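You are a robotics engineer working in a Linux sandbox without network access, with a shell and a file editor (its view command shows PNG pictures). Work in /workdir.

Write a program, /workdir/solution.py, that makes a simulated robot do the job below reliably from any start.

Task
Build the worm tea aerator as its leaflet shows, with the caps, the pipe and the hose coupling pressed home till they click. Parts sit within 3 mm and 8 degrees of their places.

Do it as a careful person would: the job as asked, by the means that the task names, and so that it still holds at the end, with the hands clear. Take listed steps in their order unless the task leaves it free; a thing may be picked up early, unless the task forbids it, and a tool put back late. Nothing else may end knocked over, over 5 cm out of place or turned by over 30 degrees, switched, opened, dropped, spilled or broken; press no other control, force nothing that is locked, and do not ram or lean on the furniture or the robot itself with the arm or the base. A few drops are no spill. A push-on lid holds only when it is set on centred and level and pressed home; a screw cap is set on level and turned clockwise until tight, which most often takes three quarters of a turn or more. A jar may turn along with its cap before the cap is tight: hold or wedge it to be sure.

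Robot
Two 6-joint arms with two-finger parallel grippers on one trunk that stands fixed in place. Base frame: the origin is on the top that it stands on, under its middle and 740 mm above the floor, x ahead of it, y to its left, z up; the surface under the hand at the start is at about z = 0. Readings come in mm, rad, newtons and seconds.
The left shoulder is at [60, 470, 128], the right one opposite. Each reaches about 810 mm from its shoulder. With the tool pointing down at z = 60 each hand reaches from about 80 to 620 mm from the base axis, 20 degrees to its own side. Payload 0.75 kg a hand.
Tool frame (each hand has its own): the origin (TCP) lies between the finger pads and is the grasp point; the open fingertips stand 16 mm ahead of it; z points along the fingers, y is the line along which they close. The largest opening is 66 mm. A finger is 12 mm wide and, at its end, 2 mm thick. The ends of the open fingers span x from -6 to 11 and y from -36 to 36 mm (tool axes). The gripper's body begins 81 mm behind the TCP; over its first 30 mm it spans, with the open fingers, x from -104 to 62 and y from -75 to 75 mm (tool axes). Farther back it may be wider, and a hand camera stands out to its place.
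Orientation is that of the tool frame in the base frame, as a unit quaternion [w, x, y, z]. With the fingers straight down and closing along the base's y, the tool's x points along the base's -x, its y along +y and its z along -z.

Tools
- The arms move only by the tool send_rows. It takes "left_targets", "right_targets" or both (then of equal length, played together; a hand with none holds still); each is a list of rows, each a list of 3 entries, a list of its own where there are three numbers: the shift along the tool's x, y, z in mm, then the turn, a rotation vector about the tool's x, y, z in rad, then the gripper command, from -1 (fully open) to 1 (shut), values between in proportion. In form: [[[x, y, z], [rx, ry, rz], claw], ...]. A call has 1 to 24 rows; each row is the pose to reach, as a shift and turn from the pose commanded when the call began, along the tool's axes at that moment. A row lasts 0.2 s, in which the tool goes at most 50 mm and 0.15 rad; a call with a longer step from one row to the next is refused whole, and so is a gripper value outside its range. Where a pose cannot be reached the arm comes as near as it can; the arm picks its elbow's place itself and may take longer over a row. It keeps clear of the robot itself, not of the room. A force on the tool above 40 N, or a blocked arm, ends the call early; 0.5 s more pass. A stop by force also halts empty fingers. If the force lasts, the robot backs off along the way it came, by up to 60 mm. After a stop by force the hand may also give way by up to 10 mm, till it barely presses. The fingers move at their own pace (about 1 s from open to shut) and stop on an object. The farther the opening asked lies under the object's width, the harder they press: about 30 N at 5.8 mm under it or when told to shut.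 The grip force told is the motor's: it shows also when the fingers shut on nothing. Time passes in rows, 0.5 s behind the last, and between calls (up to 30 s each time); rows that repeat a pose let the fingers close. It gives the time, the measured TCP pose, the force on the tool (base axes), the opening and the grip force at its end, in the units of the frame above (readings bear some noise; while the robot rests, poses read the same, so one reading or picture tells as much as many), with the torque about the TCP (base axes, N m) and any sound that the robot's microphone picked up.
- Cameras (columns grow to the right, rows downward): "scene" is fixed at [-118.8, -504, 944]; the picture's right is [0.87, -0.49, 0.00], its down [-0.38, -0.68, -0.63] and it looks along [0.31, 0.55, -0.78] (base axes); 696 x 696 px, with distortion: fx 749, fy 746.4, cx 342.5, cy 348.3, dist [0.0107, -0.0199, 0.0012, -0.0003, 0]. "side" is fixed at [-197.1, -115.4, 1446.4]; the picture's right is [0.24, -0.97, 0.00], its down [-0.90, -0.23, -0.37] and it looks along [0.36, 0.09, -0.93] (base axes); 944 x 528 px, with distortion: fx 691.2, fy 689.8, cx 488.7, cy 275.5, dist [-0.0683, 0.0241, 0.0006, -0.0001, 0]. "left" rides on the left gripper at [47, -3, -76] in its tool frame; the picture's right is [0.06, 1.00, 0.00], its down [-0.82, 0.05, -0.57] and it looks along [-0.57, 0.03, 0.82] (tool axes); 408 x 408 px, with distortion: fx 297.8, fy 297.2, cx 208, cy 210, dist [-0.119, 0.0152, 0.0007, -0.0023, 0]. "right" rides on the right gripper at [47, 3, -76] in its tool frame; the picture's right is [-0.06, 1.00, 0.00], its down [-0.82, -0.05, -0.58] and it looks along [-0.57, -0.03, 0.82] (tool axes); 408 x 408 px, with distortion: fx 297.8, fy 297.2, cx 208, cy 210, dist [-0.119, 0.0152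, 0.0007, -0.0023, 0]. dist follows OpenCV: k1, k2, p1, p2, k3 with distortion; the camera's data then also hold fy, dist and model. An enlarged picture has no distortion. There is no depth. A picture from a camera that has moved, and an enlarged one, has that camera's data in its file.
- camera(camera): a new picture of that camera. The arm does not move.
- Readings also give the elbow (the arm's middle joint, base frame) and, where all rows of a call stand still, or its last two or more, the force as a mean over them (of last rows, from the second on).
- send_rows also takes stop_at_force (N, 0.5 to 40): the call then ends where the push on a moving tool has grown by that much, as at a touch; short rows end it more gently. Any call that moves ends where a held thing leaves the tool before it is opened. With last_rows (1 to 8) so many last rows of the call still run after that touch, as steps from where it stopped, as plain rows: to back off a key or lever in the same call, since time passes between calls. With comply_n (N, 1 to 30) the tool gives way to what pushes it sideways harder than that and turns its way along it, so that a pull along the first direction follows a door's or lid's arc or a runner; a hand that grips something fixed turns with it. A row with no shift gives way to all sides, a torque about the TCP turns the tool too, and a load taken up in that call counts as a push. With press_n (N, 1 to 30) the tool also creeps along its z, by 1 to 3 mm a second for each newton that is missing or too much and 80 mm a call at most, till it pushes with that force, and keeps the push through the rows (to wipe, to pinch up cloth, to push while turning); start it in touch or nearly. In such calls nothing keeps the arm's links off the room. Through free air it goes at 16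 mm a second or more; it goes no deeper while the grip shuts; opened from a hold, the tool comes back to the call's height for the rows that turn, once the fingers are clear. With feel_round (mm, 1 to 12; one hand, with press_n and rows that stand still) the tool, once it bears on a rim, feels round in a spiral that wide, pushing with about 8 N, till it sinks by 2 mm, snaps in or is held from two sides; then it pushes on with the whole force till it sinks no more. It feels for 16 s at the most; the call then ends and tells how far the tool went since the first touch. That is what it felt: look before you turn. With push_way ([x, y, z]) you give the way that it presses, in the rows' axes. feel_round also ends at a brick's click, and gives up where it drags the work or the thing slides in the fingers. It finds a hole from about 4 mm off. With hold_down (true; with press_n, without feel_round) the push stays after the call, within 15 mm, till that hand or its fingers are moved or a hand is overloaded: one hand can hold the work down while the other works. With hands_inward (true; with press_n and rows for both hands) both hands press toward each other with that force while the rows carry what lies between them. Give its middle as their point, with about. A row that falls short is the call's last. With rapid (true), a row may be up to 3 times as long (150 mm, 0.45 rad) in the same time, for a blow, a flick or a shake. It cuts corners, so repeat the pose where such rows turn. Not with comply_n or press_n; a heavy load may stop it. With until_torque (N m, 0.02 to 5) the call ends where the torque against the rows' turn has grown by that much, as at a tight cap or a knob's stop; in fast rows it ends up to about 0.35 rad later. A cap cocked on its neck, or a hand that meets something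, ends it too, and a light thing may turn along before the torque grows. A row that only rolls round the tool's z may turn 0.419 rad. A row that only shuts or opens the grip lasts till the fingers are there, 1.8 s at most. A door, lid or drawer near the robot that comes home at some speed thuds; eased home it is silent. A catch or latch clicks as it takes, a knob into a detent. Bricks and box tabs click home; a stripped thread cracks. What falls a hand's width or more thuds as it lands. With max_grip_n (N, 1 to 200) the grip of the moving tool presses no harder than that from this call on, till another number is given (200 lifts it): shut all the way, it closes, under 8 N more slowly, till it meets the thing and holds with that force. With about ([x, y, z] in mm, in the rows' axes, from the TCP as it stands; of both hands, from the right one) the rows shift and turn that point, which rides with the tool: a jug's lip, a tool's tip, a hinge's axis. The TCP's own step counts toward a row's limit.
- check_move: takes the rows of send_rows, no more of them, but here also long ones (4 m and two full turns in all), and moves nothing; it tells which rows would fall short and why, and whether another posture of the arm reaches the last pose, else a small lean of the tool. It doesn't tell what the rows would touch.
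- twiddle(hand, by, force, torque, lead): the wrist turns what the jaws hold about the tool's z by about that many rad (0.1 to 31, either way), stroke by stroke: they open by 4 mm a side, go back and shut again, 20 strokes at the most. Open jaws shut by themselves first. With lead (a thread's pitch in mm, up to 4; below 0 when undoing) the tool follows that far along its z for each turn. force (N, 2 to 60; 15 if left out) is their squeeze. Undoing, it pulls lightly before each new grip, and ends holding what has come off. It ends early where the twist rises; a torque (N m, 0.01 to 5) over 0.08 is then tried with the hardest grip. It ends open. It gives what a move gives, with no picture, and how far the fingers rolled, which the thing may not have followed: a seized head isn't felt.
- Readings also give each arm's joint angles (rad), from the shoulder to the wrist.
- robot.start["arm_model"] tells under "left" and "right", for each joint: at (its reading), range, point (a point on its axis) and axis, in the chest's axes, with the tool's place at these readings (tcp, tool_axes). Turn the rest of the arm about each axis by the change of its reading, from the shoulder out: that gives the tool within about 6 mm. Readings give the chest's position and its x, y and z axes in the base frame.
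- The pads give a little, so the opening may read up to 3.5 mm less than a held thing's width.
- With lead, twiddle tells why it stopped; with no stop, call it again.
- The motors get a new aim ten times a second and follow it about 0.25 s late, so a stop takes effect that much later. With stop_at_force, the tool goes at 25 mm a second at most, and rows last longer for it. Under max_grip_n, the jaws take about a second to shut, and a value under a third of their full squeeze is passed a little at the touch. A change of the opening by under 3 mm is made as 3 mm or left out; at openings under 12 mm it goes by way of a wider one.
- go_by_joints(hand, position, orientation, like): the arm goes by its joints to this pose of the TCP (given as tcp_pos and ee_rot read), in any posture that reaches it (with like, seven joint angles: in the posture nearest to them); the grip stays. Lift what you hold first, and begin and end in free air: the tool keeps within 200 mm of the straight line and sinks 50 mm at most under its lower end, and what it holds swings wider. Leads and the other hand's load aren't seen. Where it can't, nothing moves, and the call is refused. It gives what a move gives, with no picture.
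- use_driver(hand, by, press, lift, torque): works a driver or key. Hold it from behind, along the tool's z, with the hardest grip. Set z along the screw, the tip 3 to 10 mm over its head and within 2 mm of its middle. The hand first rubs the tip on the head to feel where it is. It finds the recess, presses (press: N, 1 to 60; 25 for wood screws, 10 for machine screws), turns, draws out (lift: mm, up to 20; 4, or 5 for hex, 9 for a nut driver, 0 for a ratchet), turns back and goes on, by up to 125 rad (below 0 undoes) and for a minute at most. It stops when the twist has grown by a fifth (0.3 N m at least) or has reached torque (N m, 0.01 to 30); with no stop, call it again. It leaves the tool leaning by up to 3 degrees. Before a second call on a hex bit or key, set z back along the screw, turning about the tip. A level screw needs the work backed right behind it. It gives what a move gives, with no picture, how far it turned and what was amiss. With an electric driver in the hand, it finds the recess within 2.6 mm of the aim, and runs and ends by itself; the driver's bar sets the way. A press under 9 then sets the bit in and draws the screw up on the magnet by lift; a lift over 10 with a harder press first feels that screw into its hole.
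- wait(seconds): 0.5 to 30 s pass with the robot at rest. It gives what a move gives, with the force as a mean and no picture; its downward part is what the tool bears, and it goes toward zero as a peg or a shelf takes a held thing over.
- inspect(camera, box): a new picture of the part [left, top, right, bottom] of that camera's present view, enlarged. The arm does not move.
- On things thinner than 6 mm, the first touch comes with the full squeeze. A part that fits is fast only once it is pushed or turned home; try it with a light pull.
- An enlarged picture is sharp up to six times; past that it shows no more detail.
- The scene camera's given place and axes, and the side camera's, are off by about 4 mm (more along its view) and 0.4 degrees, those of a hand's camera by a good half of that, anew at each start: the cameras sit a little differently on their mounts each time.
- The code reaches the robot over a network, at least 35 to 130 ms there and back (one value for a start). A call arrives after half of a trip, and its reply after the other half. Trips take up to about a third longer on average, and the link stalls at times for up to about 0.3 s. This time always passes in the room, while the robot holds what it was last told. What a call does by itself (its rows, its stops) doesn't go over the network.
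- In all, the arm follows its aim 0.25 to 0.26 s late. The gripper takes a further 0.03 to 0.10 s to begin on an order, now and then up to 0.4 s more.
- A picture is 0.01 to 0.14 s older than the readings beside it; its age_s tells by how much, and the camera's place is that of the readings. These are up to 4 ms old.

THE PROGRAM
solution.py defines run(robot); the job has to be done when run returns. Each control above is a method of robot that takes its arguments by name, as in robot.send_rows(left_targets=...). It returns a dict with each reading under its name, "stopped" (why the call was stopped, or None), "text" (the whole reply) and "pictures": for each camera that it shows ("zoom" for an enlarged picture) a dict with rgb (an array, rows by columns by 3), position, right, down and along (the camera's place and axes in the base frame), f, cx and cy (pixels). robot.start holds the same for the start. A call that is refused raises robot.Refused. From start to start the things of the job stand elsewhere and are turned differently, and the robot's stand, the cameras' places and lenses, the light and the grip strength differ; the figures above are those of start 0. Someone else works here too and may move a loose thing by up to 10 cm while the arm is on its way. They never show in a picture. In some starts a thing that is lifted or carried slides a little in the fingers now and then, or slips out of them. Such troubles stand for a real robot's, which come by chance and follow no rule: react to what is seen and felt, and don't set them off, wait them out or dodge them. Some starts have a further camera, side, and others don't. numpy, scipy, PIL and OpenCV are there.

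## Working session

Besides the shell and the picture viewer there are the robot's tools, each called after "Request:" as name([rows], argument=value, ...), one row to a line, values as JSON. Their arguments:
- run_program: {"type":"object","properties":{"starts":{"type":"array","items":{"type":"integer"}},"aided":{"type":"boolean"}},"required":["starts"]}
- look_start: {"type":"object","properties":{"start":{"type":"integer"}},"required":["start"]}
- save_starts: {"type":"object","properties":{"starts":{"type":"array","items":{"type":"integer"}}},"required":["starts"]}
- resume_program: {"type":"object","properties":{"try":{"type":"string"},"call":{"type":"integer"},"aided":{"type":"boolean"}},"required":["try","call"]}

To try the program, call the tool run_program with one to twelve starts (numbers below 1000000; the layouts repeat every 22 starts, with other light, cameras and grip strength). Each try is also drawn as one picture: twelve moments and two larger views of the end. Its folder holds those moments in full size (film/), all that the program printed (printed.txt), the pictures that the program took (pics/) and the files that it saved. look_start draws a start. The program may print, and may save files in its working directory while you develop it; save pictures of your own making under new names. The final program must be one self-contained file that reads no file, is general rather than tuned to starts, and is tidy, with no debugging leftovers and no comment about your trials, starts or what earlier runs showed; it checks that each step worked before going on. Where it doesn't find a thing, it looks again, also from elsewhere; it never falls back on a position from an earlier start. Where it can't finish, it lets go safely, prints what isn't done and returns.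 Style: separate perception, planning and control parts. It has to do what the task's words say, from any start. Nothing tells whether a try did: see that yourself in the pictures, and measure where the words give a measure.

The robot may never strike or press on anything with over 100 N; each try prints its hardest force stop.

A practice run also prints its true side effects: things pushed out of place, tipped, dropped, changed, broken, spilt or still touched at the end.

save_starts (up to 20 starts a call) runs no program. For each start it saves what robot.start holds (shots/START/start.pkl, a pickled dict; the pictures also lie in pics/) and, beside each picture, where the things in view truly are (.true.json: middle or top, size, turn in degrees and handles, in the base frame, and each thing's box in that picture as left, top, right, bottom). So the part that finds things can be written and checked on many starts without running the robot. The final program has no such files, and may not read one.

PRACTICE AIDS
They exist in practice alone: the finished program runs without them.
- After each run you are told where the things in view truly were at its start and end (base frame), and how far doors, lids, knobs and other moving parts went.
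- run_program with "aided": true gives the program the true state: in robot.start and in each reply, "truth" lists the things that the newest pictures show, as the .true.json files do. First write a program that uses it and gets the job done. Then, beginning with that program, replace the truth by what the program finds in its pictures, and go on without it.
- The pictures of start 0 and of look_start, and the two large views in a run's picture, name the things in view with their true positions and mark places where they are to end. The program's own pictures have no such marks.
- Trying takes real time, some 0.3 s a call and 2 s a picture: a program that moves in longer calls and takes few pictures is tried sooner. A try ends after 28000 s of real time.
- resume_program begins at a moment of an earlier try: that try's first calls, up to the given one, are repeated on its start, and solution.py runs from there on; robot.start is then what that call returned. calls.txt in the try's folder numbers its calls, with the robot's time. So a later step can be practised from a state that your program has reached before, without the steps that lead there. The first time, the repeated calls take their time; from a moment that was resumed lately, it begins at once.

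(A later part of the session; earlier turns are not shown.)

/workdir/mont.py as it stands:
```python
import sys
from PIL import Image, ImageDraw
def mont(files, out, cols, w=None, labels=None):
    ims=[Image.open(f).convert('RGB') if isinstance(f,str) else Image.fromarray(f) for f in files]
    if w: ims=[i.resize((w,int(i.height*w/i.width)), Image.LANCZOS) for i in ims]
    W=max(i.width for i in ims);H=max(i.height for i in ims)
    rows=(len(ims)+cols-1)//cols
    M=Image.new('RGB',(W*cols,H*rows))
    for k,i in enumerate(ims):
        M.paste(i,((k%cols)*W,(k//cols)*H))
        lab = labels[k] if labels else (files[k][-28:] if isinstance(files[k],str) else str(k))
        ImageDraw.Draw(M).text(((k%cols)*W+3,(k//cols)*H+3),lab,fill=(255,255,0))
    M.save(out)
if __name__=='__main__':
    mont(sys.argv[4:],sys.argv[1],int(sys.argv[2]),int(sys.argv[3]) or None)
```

View /workdir/tmp/m1.png

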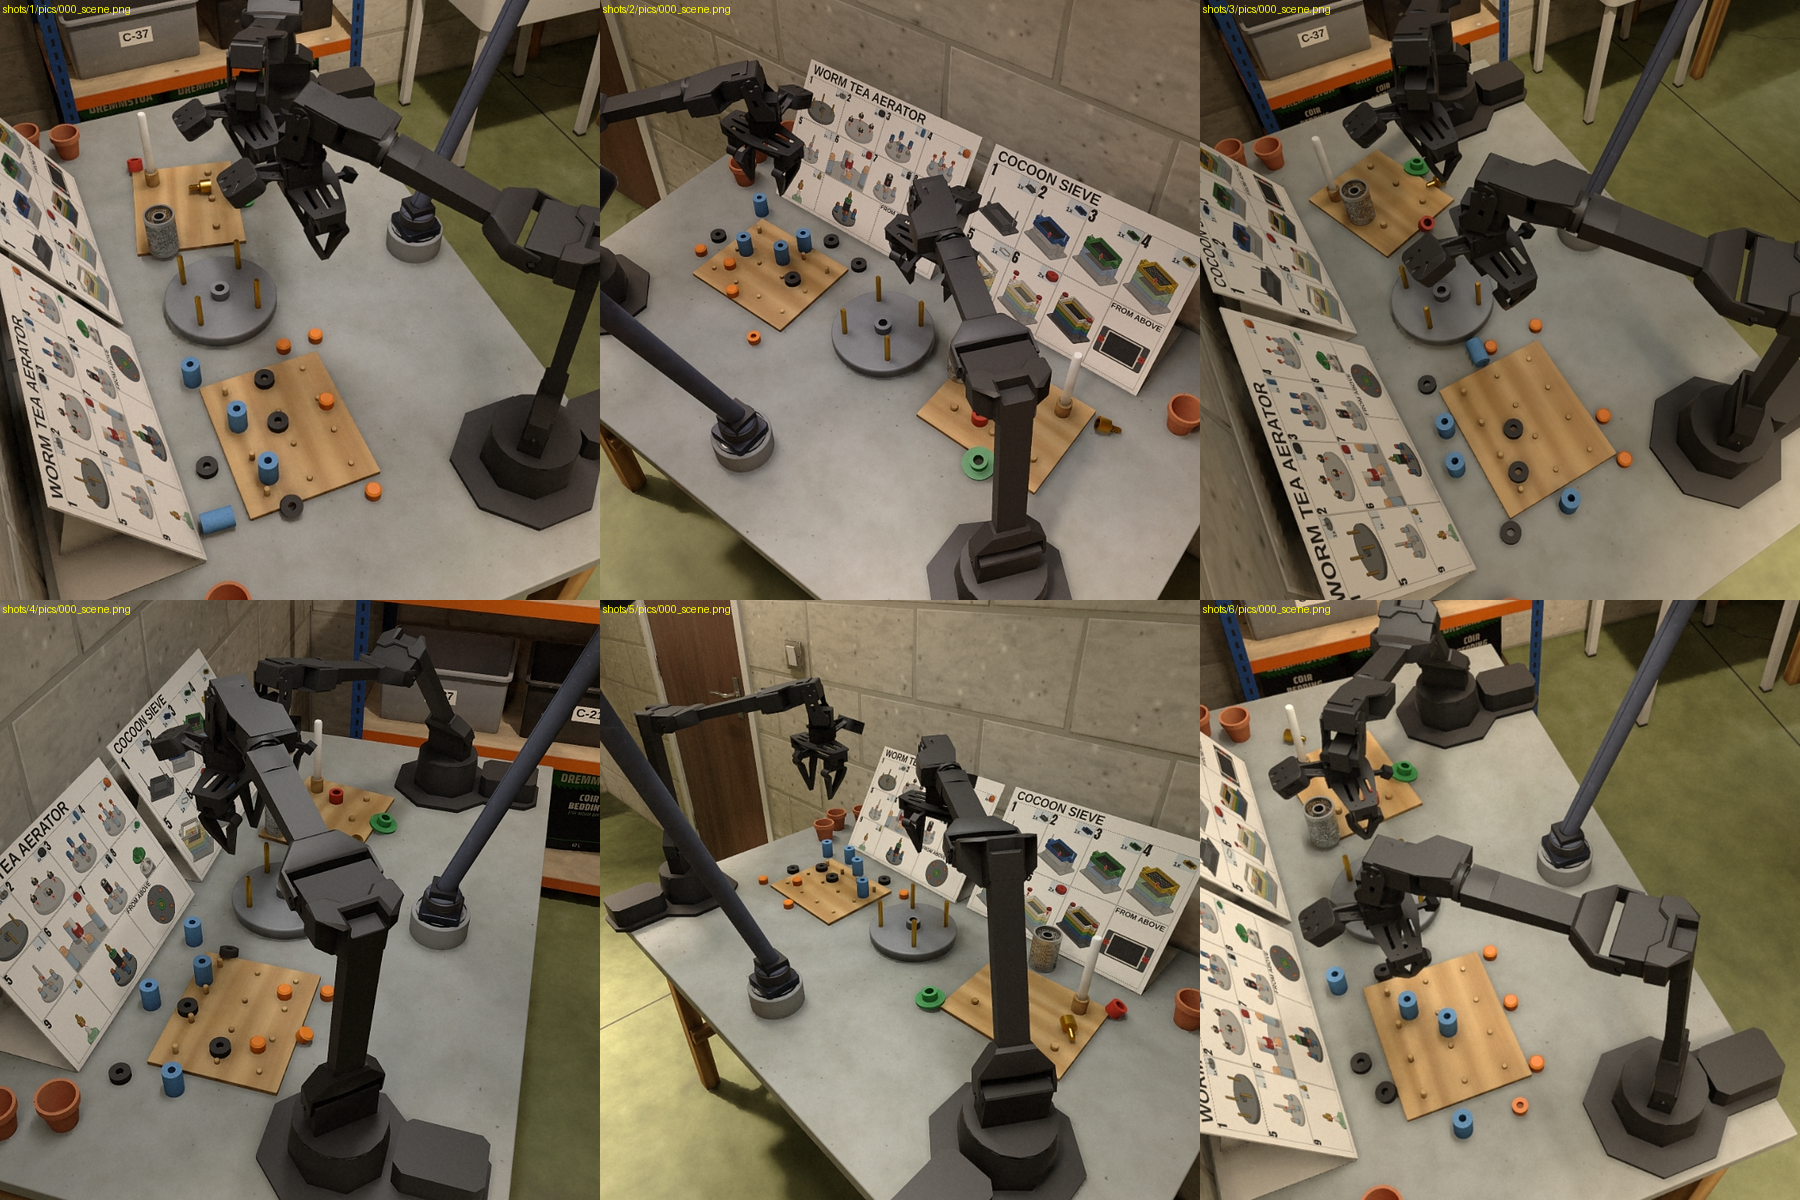

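View /workdir/tmp/m2.png

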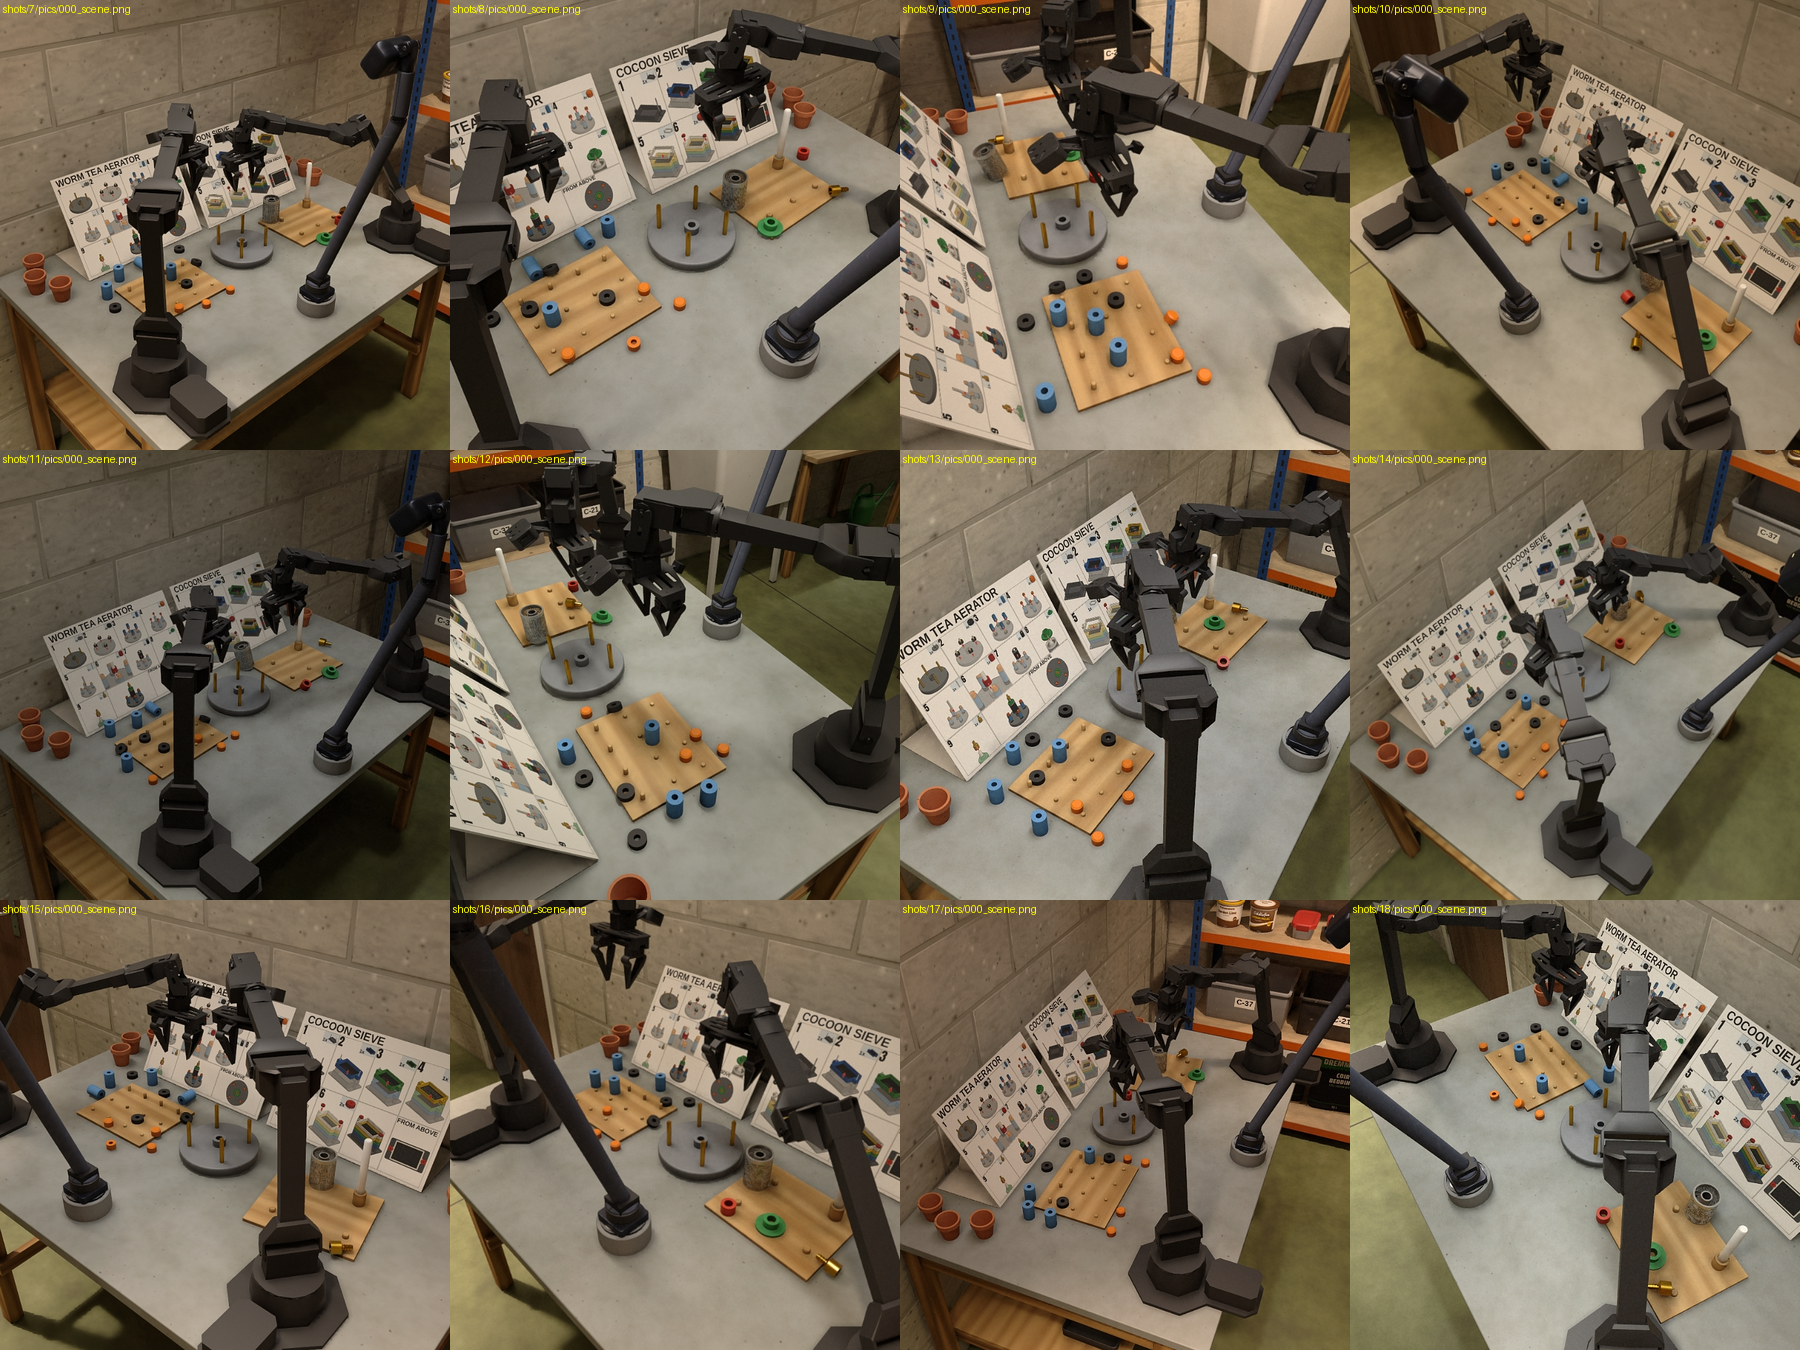

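```bash
cd /workdir; python3 - <<'E'
import json,glob,pickle
for s in range(20):
    T={}
    for f in glob.glob(f'shots/{s}/pics/*.true.json'):
        for t in json.load(open(f))['things']:
            T[(t['name'],tuple(t['centre']))]=t
    st=pickle.load(open(f'shots/{s}/start.pkl','rb'))
    print(s, len(T), list(st['pictures']), st['left_tcp_pos'], st['right_tcp_pos'], st['pictures']['scene']['position'], st['pictures']['scene']['rgb'].shape, st['arm_model']['left']['point'][1])
    by={}
    for (n,c),t in sorted(T.items()):
        by.setdefault(n,[]).append('(%d,%d,%d%s)'%(*c,(' T%d'%t['tilt']) if t['tilt'] else ''))
    print('    '+'; '.join(n.split()[-1]+' '+''.join(v) for n,v in by.items()))
    if s in (1,2): print({t['name']:t['size'] for t in T.values()})
E
```

```text
0 16 ['scene', 'right', 'left', 'side'] [299.5, 292.2, 331.0] [395.2, -469.2, 203.4] [-118.8 -504.   944. ] (696, 696, 3) [60.0, 470.0, 0.0]
    pipe (368,-271,92); stone (285,373,32)(355,490,23)(357,367,32)(408,496,23); lid (205,-207,18 T19); basket (328,-175,49); gasket (288,501,6)(352,243,15)(444,432,6)(448,339,6); collar (434,-76,11); cap (196,386,9)(201,436,9)(202,271,9)(226,317,18)
1 16 ['scene', 'right', 'left', 'side'] [288.9, 204.8, 310.1] [286.5, -34.7, 247.7] [ 594.9  924.3 1044. ] (696, 696, 3) [60.0, 470.0, 0.0]
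    pipe (400,-343,92); stone (418,358,32)(430,259,32)(468,147,23)(508,397,14 T90); lid (252,-236,17 T16); basket (429,-159,49); gasket (365,197,15)(374,280,15)(406,415,13 T30)(495,309,6); collar (420,-404,16 T24); cap (254,141,9)(289,435,9)(292,273,18)(311,141,9)
{'rubber gasket': [32.0, 32.0, 12.0], 'air stone': [29.0, 29.0, 45.0], 'spacer collar': [30.0, 30.0, 22.0], 'mesh basket': [56.0, 56.0, 80.0], 'basket lid': [57.0, 57.0, 20.0], 'stone cap': [24.0, 24.0, 17.0], 'air pipe': [16.0, 16.0, 165.0]}
2 16 ['scene', 'right', 'left', 'side'] [299.6, 187.2, 289.9] [321.4, -145.4, 226.8] [-386.5 -631.2 1189.4] (696, 696, 3) [60.0, 470.0, 0.0]
    pipe (382,-390,92); stone (322,315,32)(350,239,32)(403,227,32)(432,379,23); lid (209,-333,16 T13); basket (346,-205,49); gasket (321,185,15)(322,397,6)(437,112,6)(454,200,6); collar (281,-287,20); cap (171,145,9 T180)(225,255,18)(269,393,9)(274,312,18)
{'rubber gasket': [32.0, 32.0, 12.0], 'air stone': [29.0, 29.0, 45.0], 'spacer collar': [30.0, 30.0, 22.0], 'mesh basket': [56.0, 56.0, 80.0], 'basket lid': [57.0, 57.0, 20.0], 'stone cap': [24.0, 24.0, 17.0], 'air pipe': [16.0, 16.0, 165.0]}
3 16 ['scene', 'right', 'left', 'side'] [306.1, 176.9, 261.0] [278.4, -75.2, 268.5] [517.8 551.1 903. ] (696, 696, 3) [60.0, 470.0, 0.0]
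    pipe (405,-335,92); stone (323,142,15 T90)(326,436,23)(434,237,23)(450,301,23); lid (215,-333,16 T12); basket (376,-262,49); gasket (340,294,15)(369,358,15)(424,428,6)(427,149,6); collar (272,-168,17 T31); cap (197,348,9)(203,144,9)(211,424,9)(296,141,9)
4 16 ['scene', 'right', 'left', 'side'] [270.2, 228.9, 319.0] [288.7, -14.7, 224.9] [ -56.4 1057.9  958. ] (696, 696, 3) [60.0, 470.0, 0.0]
    pipe (317,-358,92); stone (309,439,23)(343,235,32)(397,145,23)(407,299,23); lid (154,-276,16 T13); basket (352,-198,49); gasket (268,361,15)(326,164,13 T29)(344,301,15)(393,440,6); collar (268,-330,20); cap (145,205,9)(155,301,13 T29)(209,229,18)(216,341,18)
5 16 ['scene', 'right', 'left', 'side'] [287.5, 206.5, 290.3] [342.2, -85.8, 225.4] [-330.3 -652.7  682.2] (696, 696, 3) [60.0, 470.0, 0.0]
    pipe (369,-413,92); stone (349,153,32)(408,241,32)(426,392,23)(446,318,23); lid (201,-202,15 T10); basket (443,-293,40); gasket (304,387,6)(342,266,15)(356,328,15)(438,172,6); collar (412,-462,16 T25); cap (197,252,9)(215,392,9)(266,312,18)(424,86,9)
6 16 ['scene', 'right', 'left', 'side'] [358.0, 214.5, 226.8] [348.8, -54.5, 224.6] [ 457.5  819.1 1161.1] (696, 696, 3) [60.0, 470.0, 0.0]
    pipe (384,-402,92); stone (309,242,32)(342,400,23)(357,191,32)(450,101,23); lid (201,-327,17 T16); basket (389,-221,49); gasket (305,97,6)(374,104,10 T17)(431,308,10 T17)(453,247,6); collar (284,-273,20); cap (196,132,9)(199,232,9)(202,346,9)(252,402,9 T180)
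7 16 ['scene', 'right', 'left', 'side'] [282.9, 212.5, 319.3] [346.1, -65.8, 225.5] [-778.8 1048.8 1002.9] (696, 696, 3) [60.0, 470.0, 0.0]
    pipe (375,-395,92); stone (350,211,32)(406,388,23)(453,317,23)(459,234,14 T90); lid (195,-277,15 T11); basket (394,-239,49); gasket (295,201,15)(347,402,6)(363,109,11 T20)(459,96,6); collar (228,-388,20); cap (197,214,9)(200,124,9)(223,286,18)(231,381,9)
8 16 ['scene', 'right', 'left', 'side'] [400.0, 262.8, 226.9] [326.4, -132.6, 257.3] [-262.6  453.4  807.2] (696, 696, 3) [60.0, 470.0, 0.0]
    pipe (385,-363,92); stone (307,303,32)(445,278,14 T90)(447,95,23)(455,150,14 T90); lid (240,-193,19); basket (351,-183,49); gasket (290,196,15)(355,327,15)(385,393,6)(421,249,13 T28); collar (381,-452,11); cap (176,211,9 T180)(198,90,9)(224,317,18)(263,128,18)
9 16 ['scene', 'right', 'left', 'side'] [326.6, 131.9, 226.4] [315.5, -156.3, 226.7] [524.5 700.8 722.6] (696, 696, 3) [60.0, 470.0, 0.0]
    pipe (425,-395,92); stone (375,299,32)(390,228,32)(447,186,32)(507,329,23); lid (279,-316,19); basket (482,-308,46 T15); gasket (336,183,15)(372,99,6)(431,110,11 T22)(505,165,6); collar (247,-204,11); cap (253,379,9)(254,254,13 T29)(281,332,18)(288,91,9)
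10 16 ['scene', 'right', 'left', 'side'] [333.2, 325.1, 316.2] [288.7, -3.2, 224.7] [-441.6 -610.6 1108.6] (696, 696, 3) [60.0, 470.0, 0.0]
    pipe (328,-370,92); stone (286,443,23)(370,154,23)(409,286,14 T90)(414,360,23); lid (261,-351,19); basket (301,-153,45 T13); gasket (246,208,15)(340,221,15)(343,453,6)(409,417,6); collar (224,-147,15 T90); cap (152,298,9)(174,172,18)(179,444,9)(193,243,18)
11 16 ['scene', 'right', 'left', 'side'] [325.4, 135.1, 226.2] [269.2, -103.7, 274.5] [-644.4 1085.8 1067.1] (696, 696, 3) [60.0, 470.0, 0.0]
    pipe (426,-394,92); stone (362,395,23)(488,261,23)(505,188,15 T90)(509,339,23); lid (256,-348,16 T14); basket (488,-184,45 T13); gasket (347,283,15)(364,114,13 T29)(416,292,15)(426,365,13 T30); collar (264,-226,16 T23); cap (247,165,9)(256,102,9)(279,380,9)(309,192,18)
12 16 ['scene', 'right', 'left', 'side'] [307.6, 174.1, 248.7] [346.1, -67.4, 225.3] [619.7 708.3 685.1] (696, 696, 3) [60.0, 470.0, 0.0]
    pipe (425,-395,92); stone (333,393,23)(349,230,32)(394,380,23)(505,177,23); lid (245,-204,15 T11); basket (421,-213,49); gasket (371,112,12 T24)(451,310,15)(475,392,6)(499,238,6); collar (249,-390,11); cap (246,324,9)(273,270,18)(318,301,18)(427,91,9)
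13 16 ['scene', 'right', 'left', 'side'] [315.9, 156.9, 246.9] [343.0, -82.4, 225.8] [-134.4  943.2  972.3] (696, 696, 3) [60.0, 470.0, 0.0]
    pipe (410,-383,92); stone (352,449,23)(424,291,32)(470,438,23)(506,342,23); lid (360,-316,19); basket (484,-263,45 T12); gasket (365,196,15)(428,362,15)(500,168,6)(508,278,6); collar (267,-171,16 T27); cap (248,411,9)(250,300,9)(291,238,18)(318,378,18)
14 16 ['scene', 'right', 'left', 'side'] [292.1, 299.8, 327.3] [351.9, -35.6, 227.8] [-289.8  993.2 1494.6] (696, 696, 3) [60.0, 470.0, 0.0]
    pipe (426,-278,92); stone (376,409,32)(430,247,32)(444,449,32)(495,423,23); lid (247,-280,15 T11); basket (424,-228,49); gasket (371,279,15)(403,196,6)(454,357,15)(498,239,6); collar (347,-118,20); cap (248,393,12 T90)(260,479,9)(296,326,18)(302,230,18)
15 16 ['scene', 'right', 'left', 'side'] [347.9, 56.3, 225.1] [311.6, -166.4, 283.5] [-564.4 -849.5  866. ] (696, 696, 3) [60.0, 470.0, 0.0]
    pipe (369,-441,92); stone (311,343,14 T90)(372,355,23)(450,131,14 T90)(458,272,23); lid (215,-411,19); basket (376,-342,49); gasket (288,153,15)(374,63,12 T25)(434,202,6)(450,347,6); collar (273,-314,20); cap (172,123,9 T180)(228,195,18)(229,42,9)(276,74,18)
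16 16 ['scene', 'right', 'left', 'side'] [277.6, 313.5, 346.9] [289.1, 1.0, 224.9] [-342.2 -465.9  677. ] (696, 696, 3) [60.0, 470.0, 0.0]
    pipe (311,-258,92); stone (282,456,32)(297,391,32)(395,499,23)(405,326,23); lid (203,-184,19); basket (281,-92,49); gasket (274,215,13 T31)(356,254,15)(406,440,6)(408,219,6); collar (176,-103,20); cap (147,279,9)(151,212,9)(190,452,18)(220,328,18)
17 16 ['scene', 'right', 'left', 'side'] [333.0, 113.5, 225.9] [275.2, -86.1, 272.9] [-157.1 1330.3 1163.3] (696, 696, 3) [60.0, 470.0, 0.0]
    pipe (408,-364,92); stone (397,442,23)(401,199,32)(461,439,23)(488,383,23); lid (246,-317,19); basket (377,-306,49); gasket (353,173,15)(397,376,15)(502,263,6)(503,151,6); collar (418,-126,11); cap (246,413,9)(249,343,9)(255,147,9)(307,151,9)
18 16 ['scene', 'right', 'left', 'side'] [365.4, 201.5, 226.2] [348.9, -54.2, 225.1] [ -86.5 -535.5  877.3] (696, 696, 3) [60.0, 470.0, 0.0]
    pipe (331,-430,92); stone (283,157,32)(292,291,32)(394,86,14 T90)(454,100,23); lid (232,-345,19); basket (376,-326,49); gasket (297,401,6)(396,383,6)(455,256,6)(455,327,6); collar (201,-224,20); cap (169,209,9 T180)(207,147,14 T34)(229,393,9)(234,91,9)
19 16 ['scene', 'right', 'left', 'side'] [306.7, 285.1, 325.2] [288.8, -5.9, 225.3] [527.1 747.3 786.3] (696, 696, 3) [60.0, 470.0, 0.0]
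    pipe (419,-337,92); stone (377,440,14 T90)(454,242,32)(502,196,14 T90)(512,294,14 T90); lid (315,-155,19); basket (390,-241,49); gasket (333,263,15)(365,321,15)(482,393,6)(507,445,6); collar (293,-408,11); cap (249,230,9)(251,358,9)(263,141,9)(327,365,18)
```

```bash
cd /workdir; pip list 2>/dev/null | head -50; which gcc g++ cc; cat > solution.py <<'E'
import numpy as np, time, os, pickle
from scipy.spatial.transform import Rotation as Ro
def quat(R):
    q=Ro.from_matrix(R).as_quat(); return [q[3],q[0],q[1],q[2]]
def tool(yaw,pitch):
    return Ro.from_euler('z',yaw).as_matrix()@Ro.from_euler('y',-pitch).as_matrix()@np.diag([-1.,1,-1])
def run(robot):
    print(os.getcwd(), os.path.exists('/workdir/mont.py'), os.cpu_count())
    print([a for a in dir(robot) if not a.startswith('_')])
    def call(name,**k):
        t=time.time()
        try:
            r=getattr(robot,name)(**k)
        except robot.Refused as e:
            print('REFUSED',name,e); return
        print('---',name,{a:b for a,b in k.items() if 'targets' not in a},'%.2fs'%(time.time()-t),list(r.get('pictures',{})),r['stopped']); print(r['text'])
        return r
    r=call('send_rows',left_targets=[[[0,0,10],[0,0,0],-1],[[0,0,20],[0,0,0],-1]])
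    print(r.keys())
    r=call('wait',seconds=0.5)
    r=call('check_move',left_targets=[[[-600,0,0],[0,0,0],-1]])
    r=call('check_move',left_targets=[[[0,0,0],[0,0,0],-1]])
    r=call('go_by_joints',hand='left',position=[280,130,200],orientation=quat(tool(np.radians(-57),np.radians(0))))
    r=call('camera',camera='left')
    print(r.keys(), {k:v for k,v in r['pictures']['left'].items() if k!='rgb'}, r.get('truth'))
    r=call('inspect',camera='scene',box=[330,130,530,330])
    r=call('inspect',camera='left',box=[100,100,300,300])
    print(r.keys(), {k:v for k,v in r['pictures']['zoom'].items() if k!='rgb'})
    r=call('go_by_joints',hand='left',position=[280,130,200],orientation=quat(tool(np.radians(-57),np.radians(90))))
    r=call('camera',camera='scene')
    r=call('go_by_joints',hand='right',position=[200,-100,200],orientation=quat(tool(np.radians(30),np.radians(60))))
    r=call('camera',camera='scene')
    r=call('camera',camera='right')
E
```

```text
which: no gcc in (/usr/local/sbin:/usr/local/bin:/usr/sbin:/usr/bin:/sbin:/bin)
which: no g++ in (/usr/local/sbin:/usr/local/bin:/usr/sbin:/usr/bin:/sbin:/bin)
which: no cc in (/usr/local/sbin:/usr/local/bin:/usr/sbin:/usr/bin:/sbin:/bin)
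```

Request:
run_program(starts=[0])

```text
start 0: the program ran to its end; ended at 10 s after 13 calls; force stops 1, the hardest at 42 N; side effects: none; picture: runs/003_start0/film.png
truly, at the start (base frame, mm): rubber gasket middle [288.0, 501.0, 6.0], turned -148.0 degrees; air stone middle [408.0, 496.0, 23.0], turned 101.0 degrees; rubber gasket middle [448.0, 339.0, 6.0], turned 68.0 degrees; air stone middle [357.0, 367.0, 32.0], turned -16.0 degrees; rubber gasket middle [444.0, 432.0, 6.0], turned 148.0 degrees; air stone middle [355.0, 490.0, 23.0], turned -20.0 degrees; rubber gasket middle [352.0, 243.0, 15.0], turned -11.0 degrees; air stone middle [285.0, 373.0, 32.0], turned -68.0 degrees; spacer collar middle [434.0, -76.0, 11.0], turned 46.0 degrees; mesh basket middle [328.0, -175.0, 49.0], turned -157.0 degrees; basket lid middle [205.0, -207.0, 18.0], turned -79.0 degrees; stone cap middle [201.0, 436.0, 9.0], turned -139.0 degrees; stone cap middle [196.0, 386.0, 9.0], turned -156.0 degrees; stone cap middle [202.0, 271.0, 9.0], turned 20.0 degrees; stone cap middle [226.0, 317.0, 18.0], turned 77.0 degrees; air pipe middle [368.0, -271.0, 92.0], turned -90.0 degrees
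truly, at the end (base frame, mm): rubber gasket middle [288.0, 501.0, 6.0], turned -148.0 degrees; air stone middle [408.0, 496.0, 23.0], turned 101.0 degrees; rubber gasket middle [448.0, 339.0, 6.0], turned 68.0 degrees; air stone middle [357.0, 367.0, 32.0], turned -16.0 degrees; rubber gasket middle [444.0, 432.0, 6.0], turned 148.0 degrees; air stone middle [355.0, 490.0, 23.0], turned -20.0 degrees; rubber gasket middle [352.0, 243.0, 15.0], turned -11.0 degrees; air stone middle [285.0, 373.0, 32.0], turned -68.0 degrees; spacer collar middle [434.0, -76.0, 11.0], turned 46.0 degrees; mesh basket middle [257.0, -23.0, 57.0], turned 158.0 degrees; basket lid middle [148.0, -166.0, 10.0], turned -49.0 degrees; stone cap middle [201.0, 436.0, 9.0], turned -139.0 degrees; stone cap middle [196.0, 386.0, 9.0], turned -156.0 degrees; stone cap middle [202.0, 271.0, 9.0], turned 20.0 degrees; stone cap middle [226.0, 317.0, 18.0], turned 77.0 degrees; air pipe middle [246.0, -205.0, 104.0], turned -113.0 degrees
, -0.6607,  0.5667]), 'along': array([ 0.3397, -0.4536, -0.8239]), 'f': 588.9, 'cx': 219.9, 'cy': 225.1, 'age_s': 0.04}
--- go_by_joints {'hand': 'left', 'position': [280, 130, 200], 'orientation': [np.float64(0.6214175397860578), np.float64(0.3374021950821353), np.float64(0.621417539786058), np.float64(-0.3374021950821352)]} 2.58s [] None
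time_s: 7.3
left_tcp_pos: [280.3, 127.9, 191.4]
left_ee_rot: [0.612, 0.343, 0.629, -0.334]
left_wrist_force: [2.9, -7.0, -3.3]
left_ft_torque: [0.15, 0.16, 0.08]
left_finger_gap: 65.9
left_gripper_force: 0.0
left_joint angles: [1.0, -0.126, 0.0, 2.601, 0.002, -0.876, -0.002]
left_elbow: [72.0, 451.9, 433.0]
right_tcp_pos: [395.2, -469.2, 203.2]
right_ee_rot: [-0.006, 0.0, 1.0, 0.0]
right_wrist_force: [2.1, 0.0, 1.5]
right_ft_torque: [0.06, 0.21, -0.02]
right_finger_gap: 65.9
right_gripper_force: 0.1
right_joint angles: [0.002, -0.066, 0.0, 1.733, 0.0, 1.489, 0.0]
right_elbow: [98.9, -470.0, 431.0]
chest position: [0.2, -0.0, 128.0]
chest axes: [[1.0, 0.0, 0.0], [0.0, 1.0, 0.0], [0.0, 0.0, 1.0]]
--- camera {'camera': 'scene'} 1.96s ['scene'] None
taken
--- go_by_joints {'hand': 'right', 'position': [200, -100, 200], 'orientation': [np.float64(0.48296291314453405), np.float64(-0.22414386804201333), np.float64(0.8365163037378079), np.float64(0.12940952255126034)]} 3.17s [] stopped (right hand): the force on the tool passed its limit at 42 N (the readings are from after the stop); the commanded pose is now the measured one
time_s: 9.8
left_tcp_pos: [280.0, 128.4, 191.9]
left_ee_rot: [0.613, 0.343, 0.628, -0.335]
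left_wrist_force: [-0.7, -0.8, 1.4]
left_ft_torque: [0.19, 0.16, 0.03]
left_finger_gap: 65.9
left_gripper_force: 0.0
left_joint angles: [0.998, -0.126, 0.0, 2.602, 0.0, -0.88, -0.002]
left_elbow: [71.1, 452.0, 432.9]
right_tcp_pos: [311.6, -174.3, 227.4]
right_ee_rot: [0.492, -0.061, 0.868, 0.025]
right_wrist_force: [-1.2, -10.3, -0.4]
right_ft_torque: [0.06, 0.02, 0.36]
right_finger_gap: 61.5
right_gripper_force: 0.1
right_joint angles: [1.283, -0.178, 0.0, 2.101, -1.136, 1.051, 1.67]
right_elbow: [61.9, -465.1, 434.0]
chest position: [0.2, -0.0, 128.0]
chest axes: [[1.0, 0.0, 0.0], [0.0, 1.0, 0.0], [0.0, 0.0, 1.0]]
stops so far: 1, the hardest at 42 N
stopped (right hand): the force on the tool passed its limit at 42 N (the readings are from after the stop); the commanded pose is now the measured one
--- camera {'camera': 'scene'} 1.57s ['scene'] None
taken
--- camera {'camera': 'right'} 0.82s ['right'] None
taken
```

```bash
cd /workdir; d=$(ls -d runs/* | tail -1); echo $d; grep -v -e '^right_' -e '^chest' $d/printed.txt; ls $d/pics
```

```text
runs/003_start0
/workdir/runs/003_start0 True 2
['Refused', 'start']
--- send_rows {} 1.04s [] None
time_s: 1.0
left_tcp_pos: [300.2, 291.7, 310.3]
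left_ee_rot: [-0.008, 0.001, 1.0, 0.006]
left_wrist_force: [6.2, -4.9, 5.9]
left_ft_torque: [0.08, 0.2, -0.01]
left_finger_gap: 65.9
left_gripper_force: 0.0
left_joint angles: [0.639, -0.154, 0.0, 1.466, 0.0, 1.848, 0.635]
left_elbow: [70.9, 461.8, 433.8]
left joints allow a turn about the tool's z of: [3.665, -2.269]
dict_keys(['stopped', 'text', 'time_s', 'left_tcp_pos', 'left_ee_rot', 'left_wrist_force', 'left_ft_torque', 'left_finger_gap', 'left_gripper_force', 'left_joint angles', 'left_elbow', 'right_tcp_pos', 'right_ee_rot', 'right_wrist_force', 'right_ft_torque', 'right_finger_gap', 'right_gripper_force', 'right_joint angles', 'right_elbow', "left joints allow a turn about the tool's z of", 'chest position', 'chest axes', 'pictures'])
--- wait {'seconds': 0.5} 0.92s [] None
time_s: 2.1
left_tcp_pos: [300.1, 291.7, 309.4]
left_ee_rot: [-0.008, 0.001, 1.0, 0.005]
left_wrist_force: [7.1, -4.5, 5.2]
left_mean force: [6.82, -4.66, 6.13]
left_ft_torque: [0.06, 0.21, -0.02]
left_finger_gap: 65.9
left_gripper_force: 0.1
left_joint angles: [0.639, -0.155, 0.0, 1.471, 0.0, 1.845, 0.635]
left_elbow: [70.0, 462.0, 433.9]
--- check_move {} 0.34s [] None
left hand would fall short: row 1 (row 1: joint 5 at its end (1 is at the shoulder); short by 408.0 mm and 0.0 rad; no clear posture reaches the last pose from here)
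--- check_move {} 0.19s [] None
every row is in reach
--- go_by_joints {'hand': 'left', 'position': [280, 130, 200], 'orientation': [np.float64(0.0), np.float64(0.4771587602596084), np.float64(0.8788171126619654), np.float64(0.0)]} 1.22s [] None
time_s: 3.5
left_tcp_pos: [279.6, 131.1, 197.9]
left_ee_rot: [-0.004, 0.474, 0.88, 0.001]
left_wrist_force: [0.1, -0.4, 2.8]
left_ft_torque: [0.24, 0.09, 0.03]
left_finger_gap: 65.9
left_gripper_force: 0.3
left_joint angles: [0.995, 0.159, 0.0, 1.47, 0.002, 1.524, 0.007]
left_elbow: [117.9, 381.0, 415.0]
--- camera {'camera': 'left'} 0.91s ['left'] None
taken
dict_keys(['stopped', 'text', 'taken', 'pictures']) {'position': array([252. , 167.8, 274.2]), 'right': array([8.e-01, 6.e-01, 1.e-04]), 'down': array([ 0.4938, -0.6586,  0.5678]), 'along': array([ 0.3407, -0.4542, -0.8231]), 'f': 297.8, 'cx': 208.0, 'cy': 210.0, 'fy': 297.2, 'dist': array([-0.119 ,  0.0152,  0.0007, -0.0023,  0.    ]), 'model': 'radial', 'age_s': 0.016} None
--- inspect {'camera': 'scene', 'box': [330, 130, 530, 330]} 1.29s ['zoom'] None
3.47 times; it has an f, cx and cy of its own
--- inspect {'camera': 'left', 'box': [100, 100, 300, 300]} 0.74s ['zoom'] None
1.98 times; it has an f, cx and cy of its own
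dict_keys(['stopped', 'text', '1.98 times; it has an f, cx and cy of its own', 'pictures']) {'position': array([252.2, 167.8, 273.8]), 'right': array([0.8014, 0.5981, 0.0011]), 'down': array([ 0.4922, -0.6607,  0.5667]), 'along': array([ 0.3397, -0.4536, -0.8239]), 'f': 588.9, 'cx': 219.9, 'cy': 225.1, 'age_s': 0.04}
--- go_by_joints {'hand': 'left', 'position': [280, 130, 200], 'orientation': [np.float64(0.6214175397860578), np.float64(0.3374021950821353), np.float64(0.621417539786058), np.float64(-0.3374021950821352)]} 2.58s [] None
time_s: 7.3
left_tcp_pos: [280.3, 127.9, 191.4]
left_ee_rot: [0.612, 0.343, 0.629, -0.334]
left_wrist_force: [2.9, -7.0, -3.3]
left_ft_torque: [0.15, 0.16, 0.08]
left_finger_gap: 65.9
left_gripper_force: 0.0
left_joint angles: [1.0, -0.126, 0.0, 2.601, 0.002, -0.876, -0.002]
left_elbow: [72.0, 451.9, 433.0]
--- camera {'camera': 'scene'} 1.96s ['scene'] None
taken
--- go_by_joints {'hand': 'right', 'position': [200, -100, 200], 'orientation': [np.float64(0.48296291314453405), np.float64(-0.22414386804201333), np.float64(0.8365163037378079), np.float64(0.12940952255126034)]} 3.17s [] stopped (right hand): the force on the tool passed its limit at 42 N (the readings are from after the stop); the commanded pose is now the measured one
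time_s: 9.8
left_tcp_pos: [280.0, 128.4, 191.9]
left_ee_rot: [0.613, 0.343, 0.628, -0.335]
left_wrist_force: [-0.7, -0.8, 1.4]
left_ft_torque: [0.19, 0.16, 0.03]
left_finger_gap: 65.9
left_gripper_force: 0.0
left_joint angles: [0.998, -0.126, 0.0, 2.602, 0.0, -0.88, -0.002]
left_elbow: [71.1, 452.0, 432.9]
stops so far: 1, the hardest at 42 N
stopped (right hand): the force on the tool passed its limit at 42 N (the readings are from after the stop); the commanded pose is now the measured one
--- camera {'camera': 'scene'} 1.57s ['scene'] None
taken
--- camera {'camera': 'right'} 0.82s ['right'] None
taken
000_left.json
000_left.png
000_right.json
000_right.png
000_scene.json
000_scene.png
000_side.json
000_side.png
006_left.json
006_left.png
007_zoom.json
007_zoom.png
008_zoom.json
008_zoom.png
011_scene.json
011_scene.png
013_scene.json
013_scene.png
014_right.json
014_right.png
```

```bash
cd /workdir; d=runs/003_start0/pics; python3 mont.py tmp/m1.png 3 0 $d/007_zoom.png $d/011_scene.png $d/013_scene.png $d/006_left.png $d/008_zoom.png $d/014_right.png
```

```text
(no output)
```

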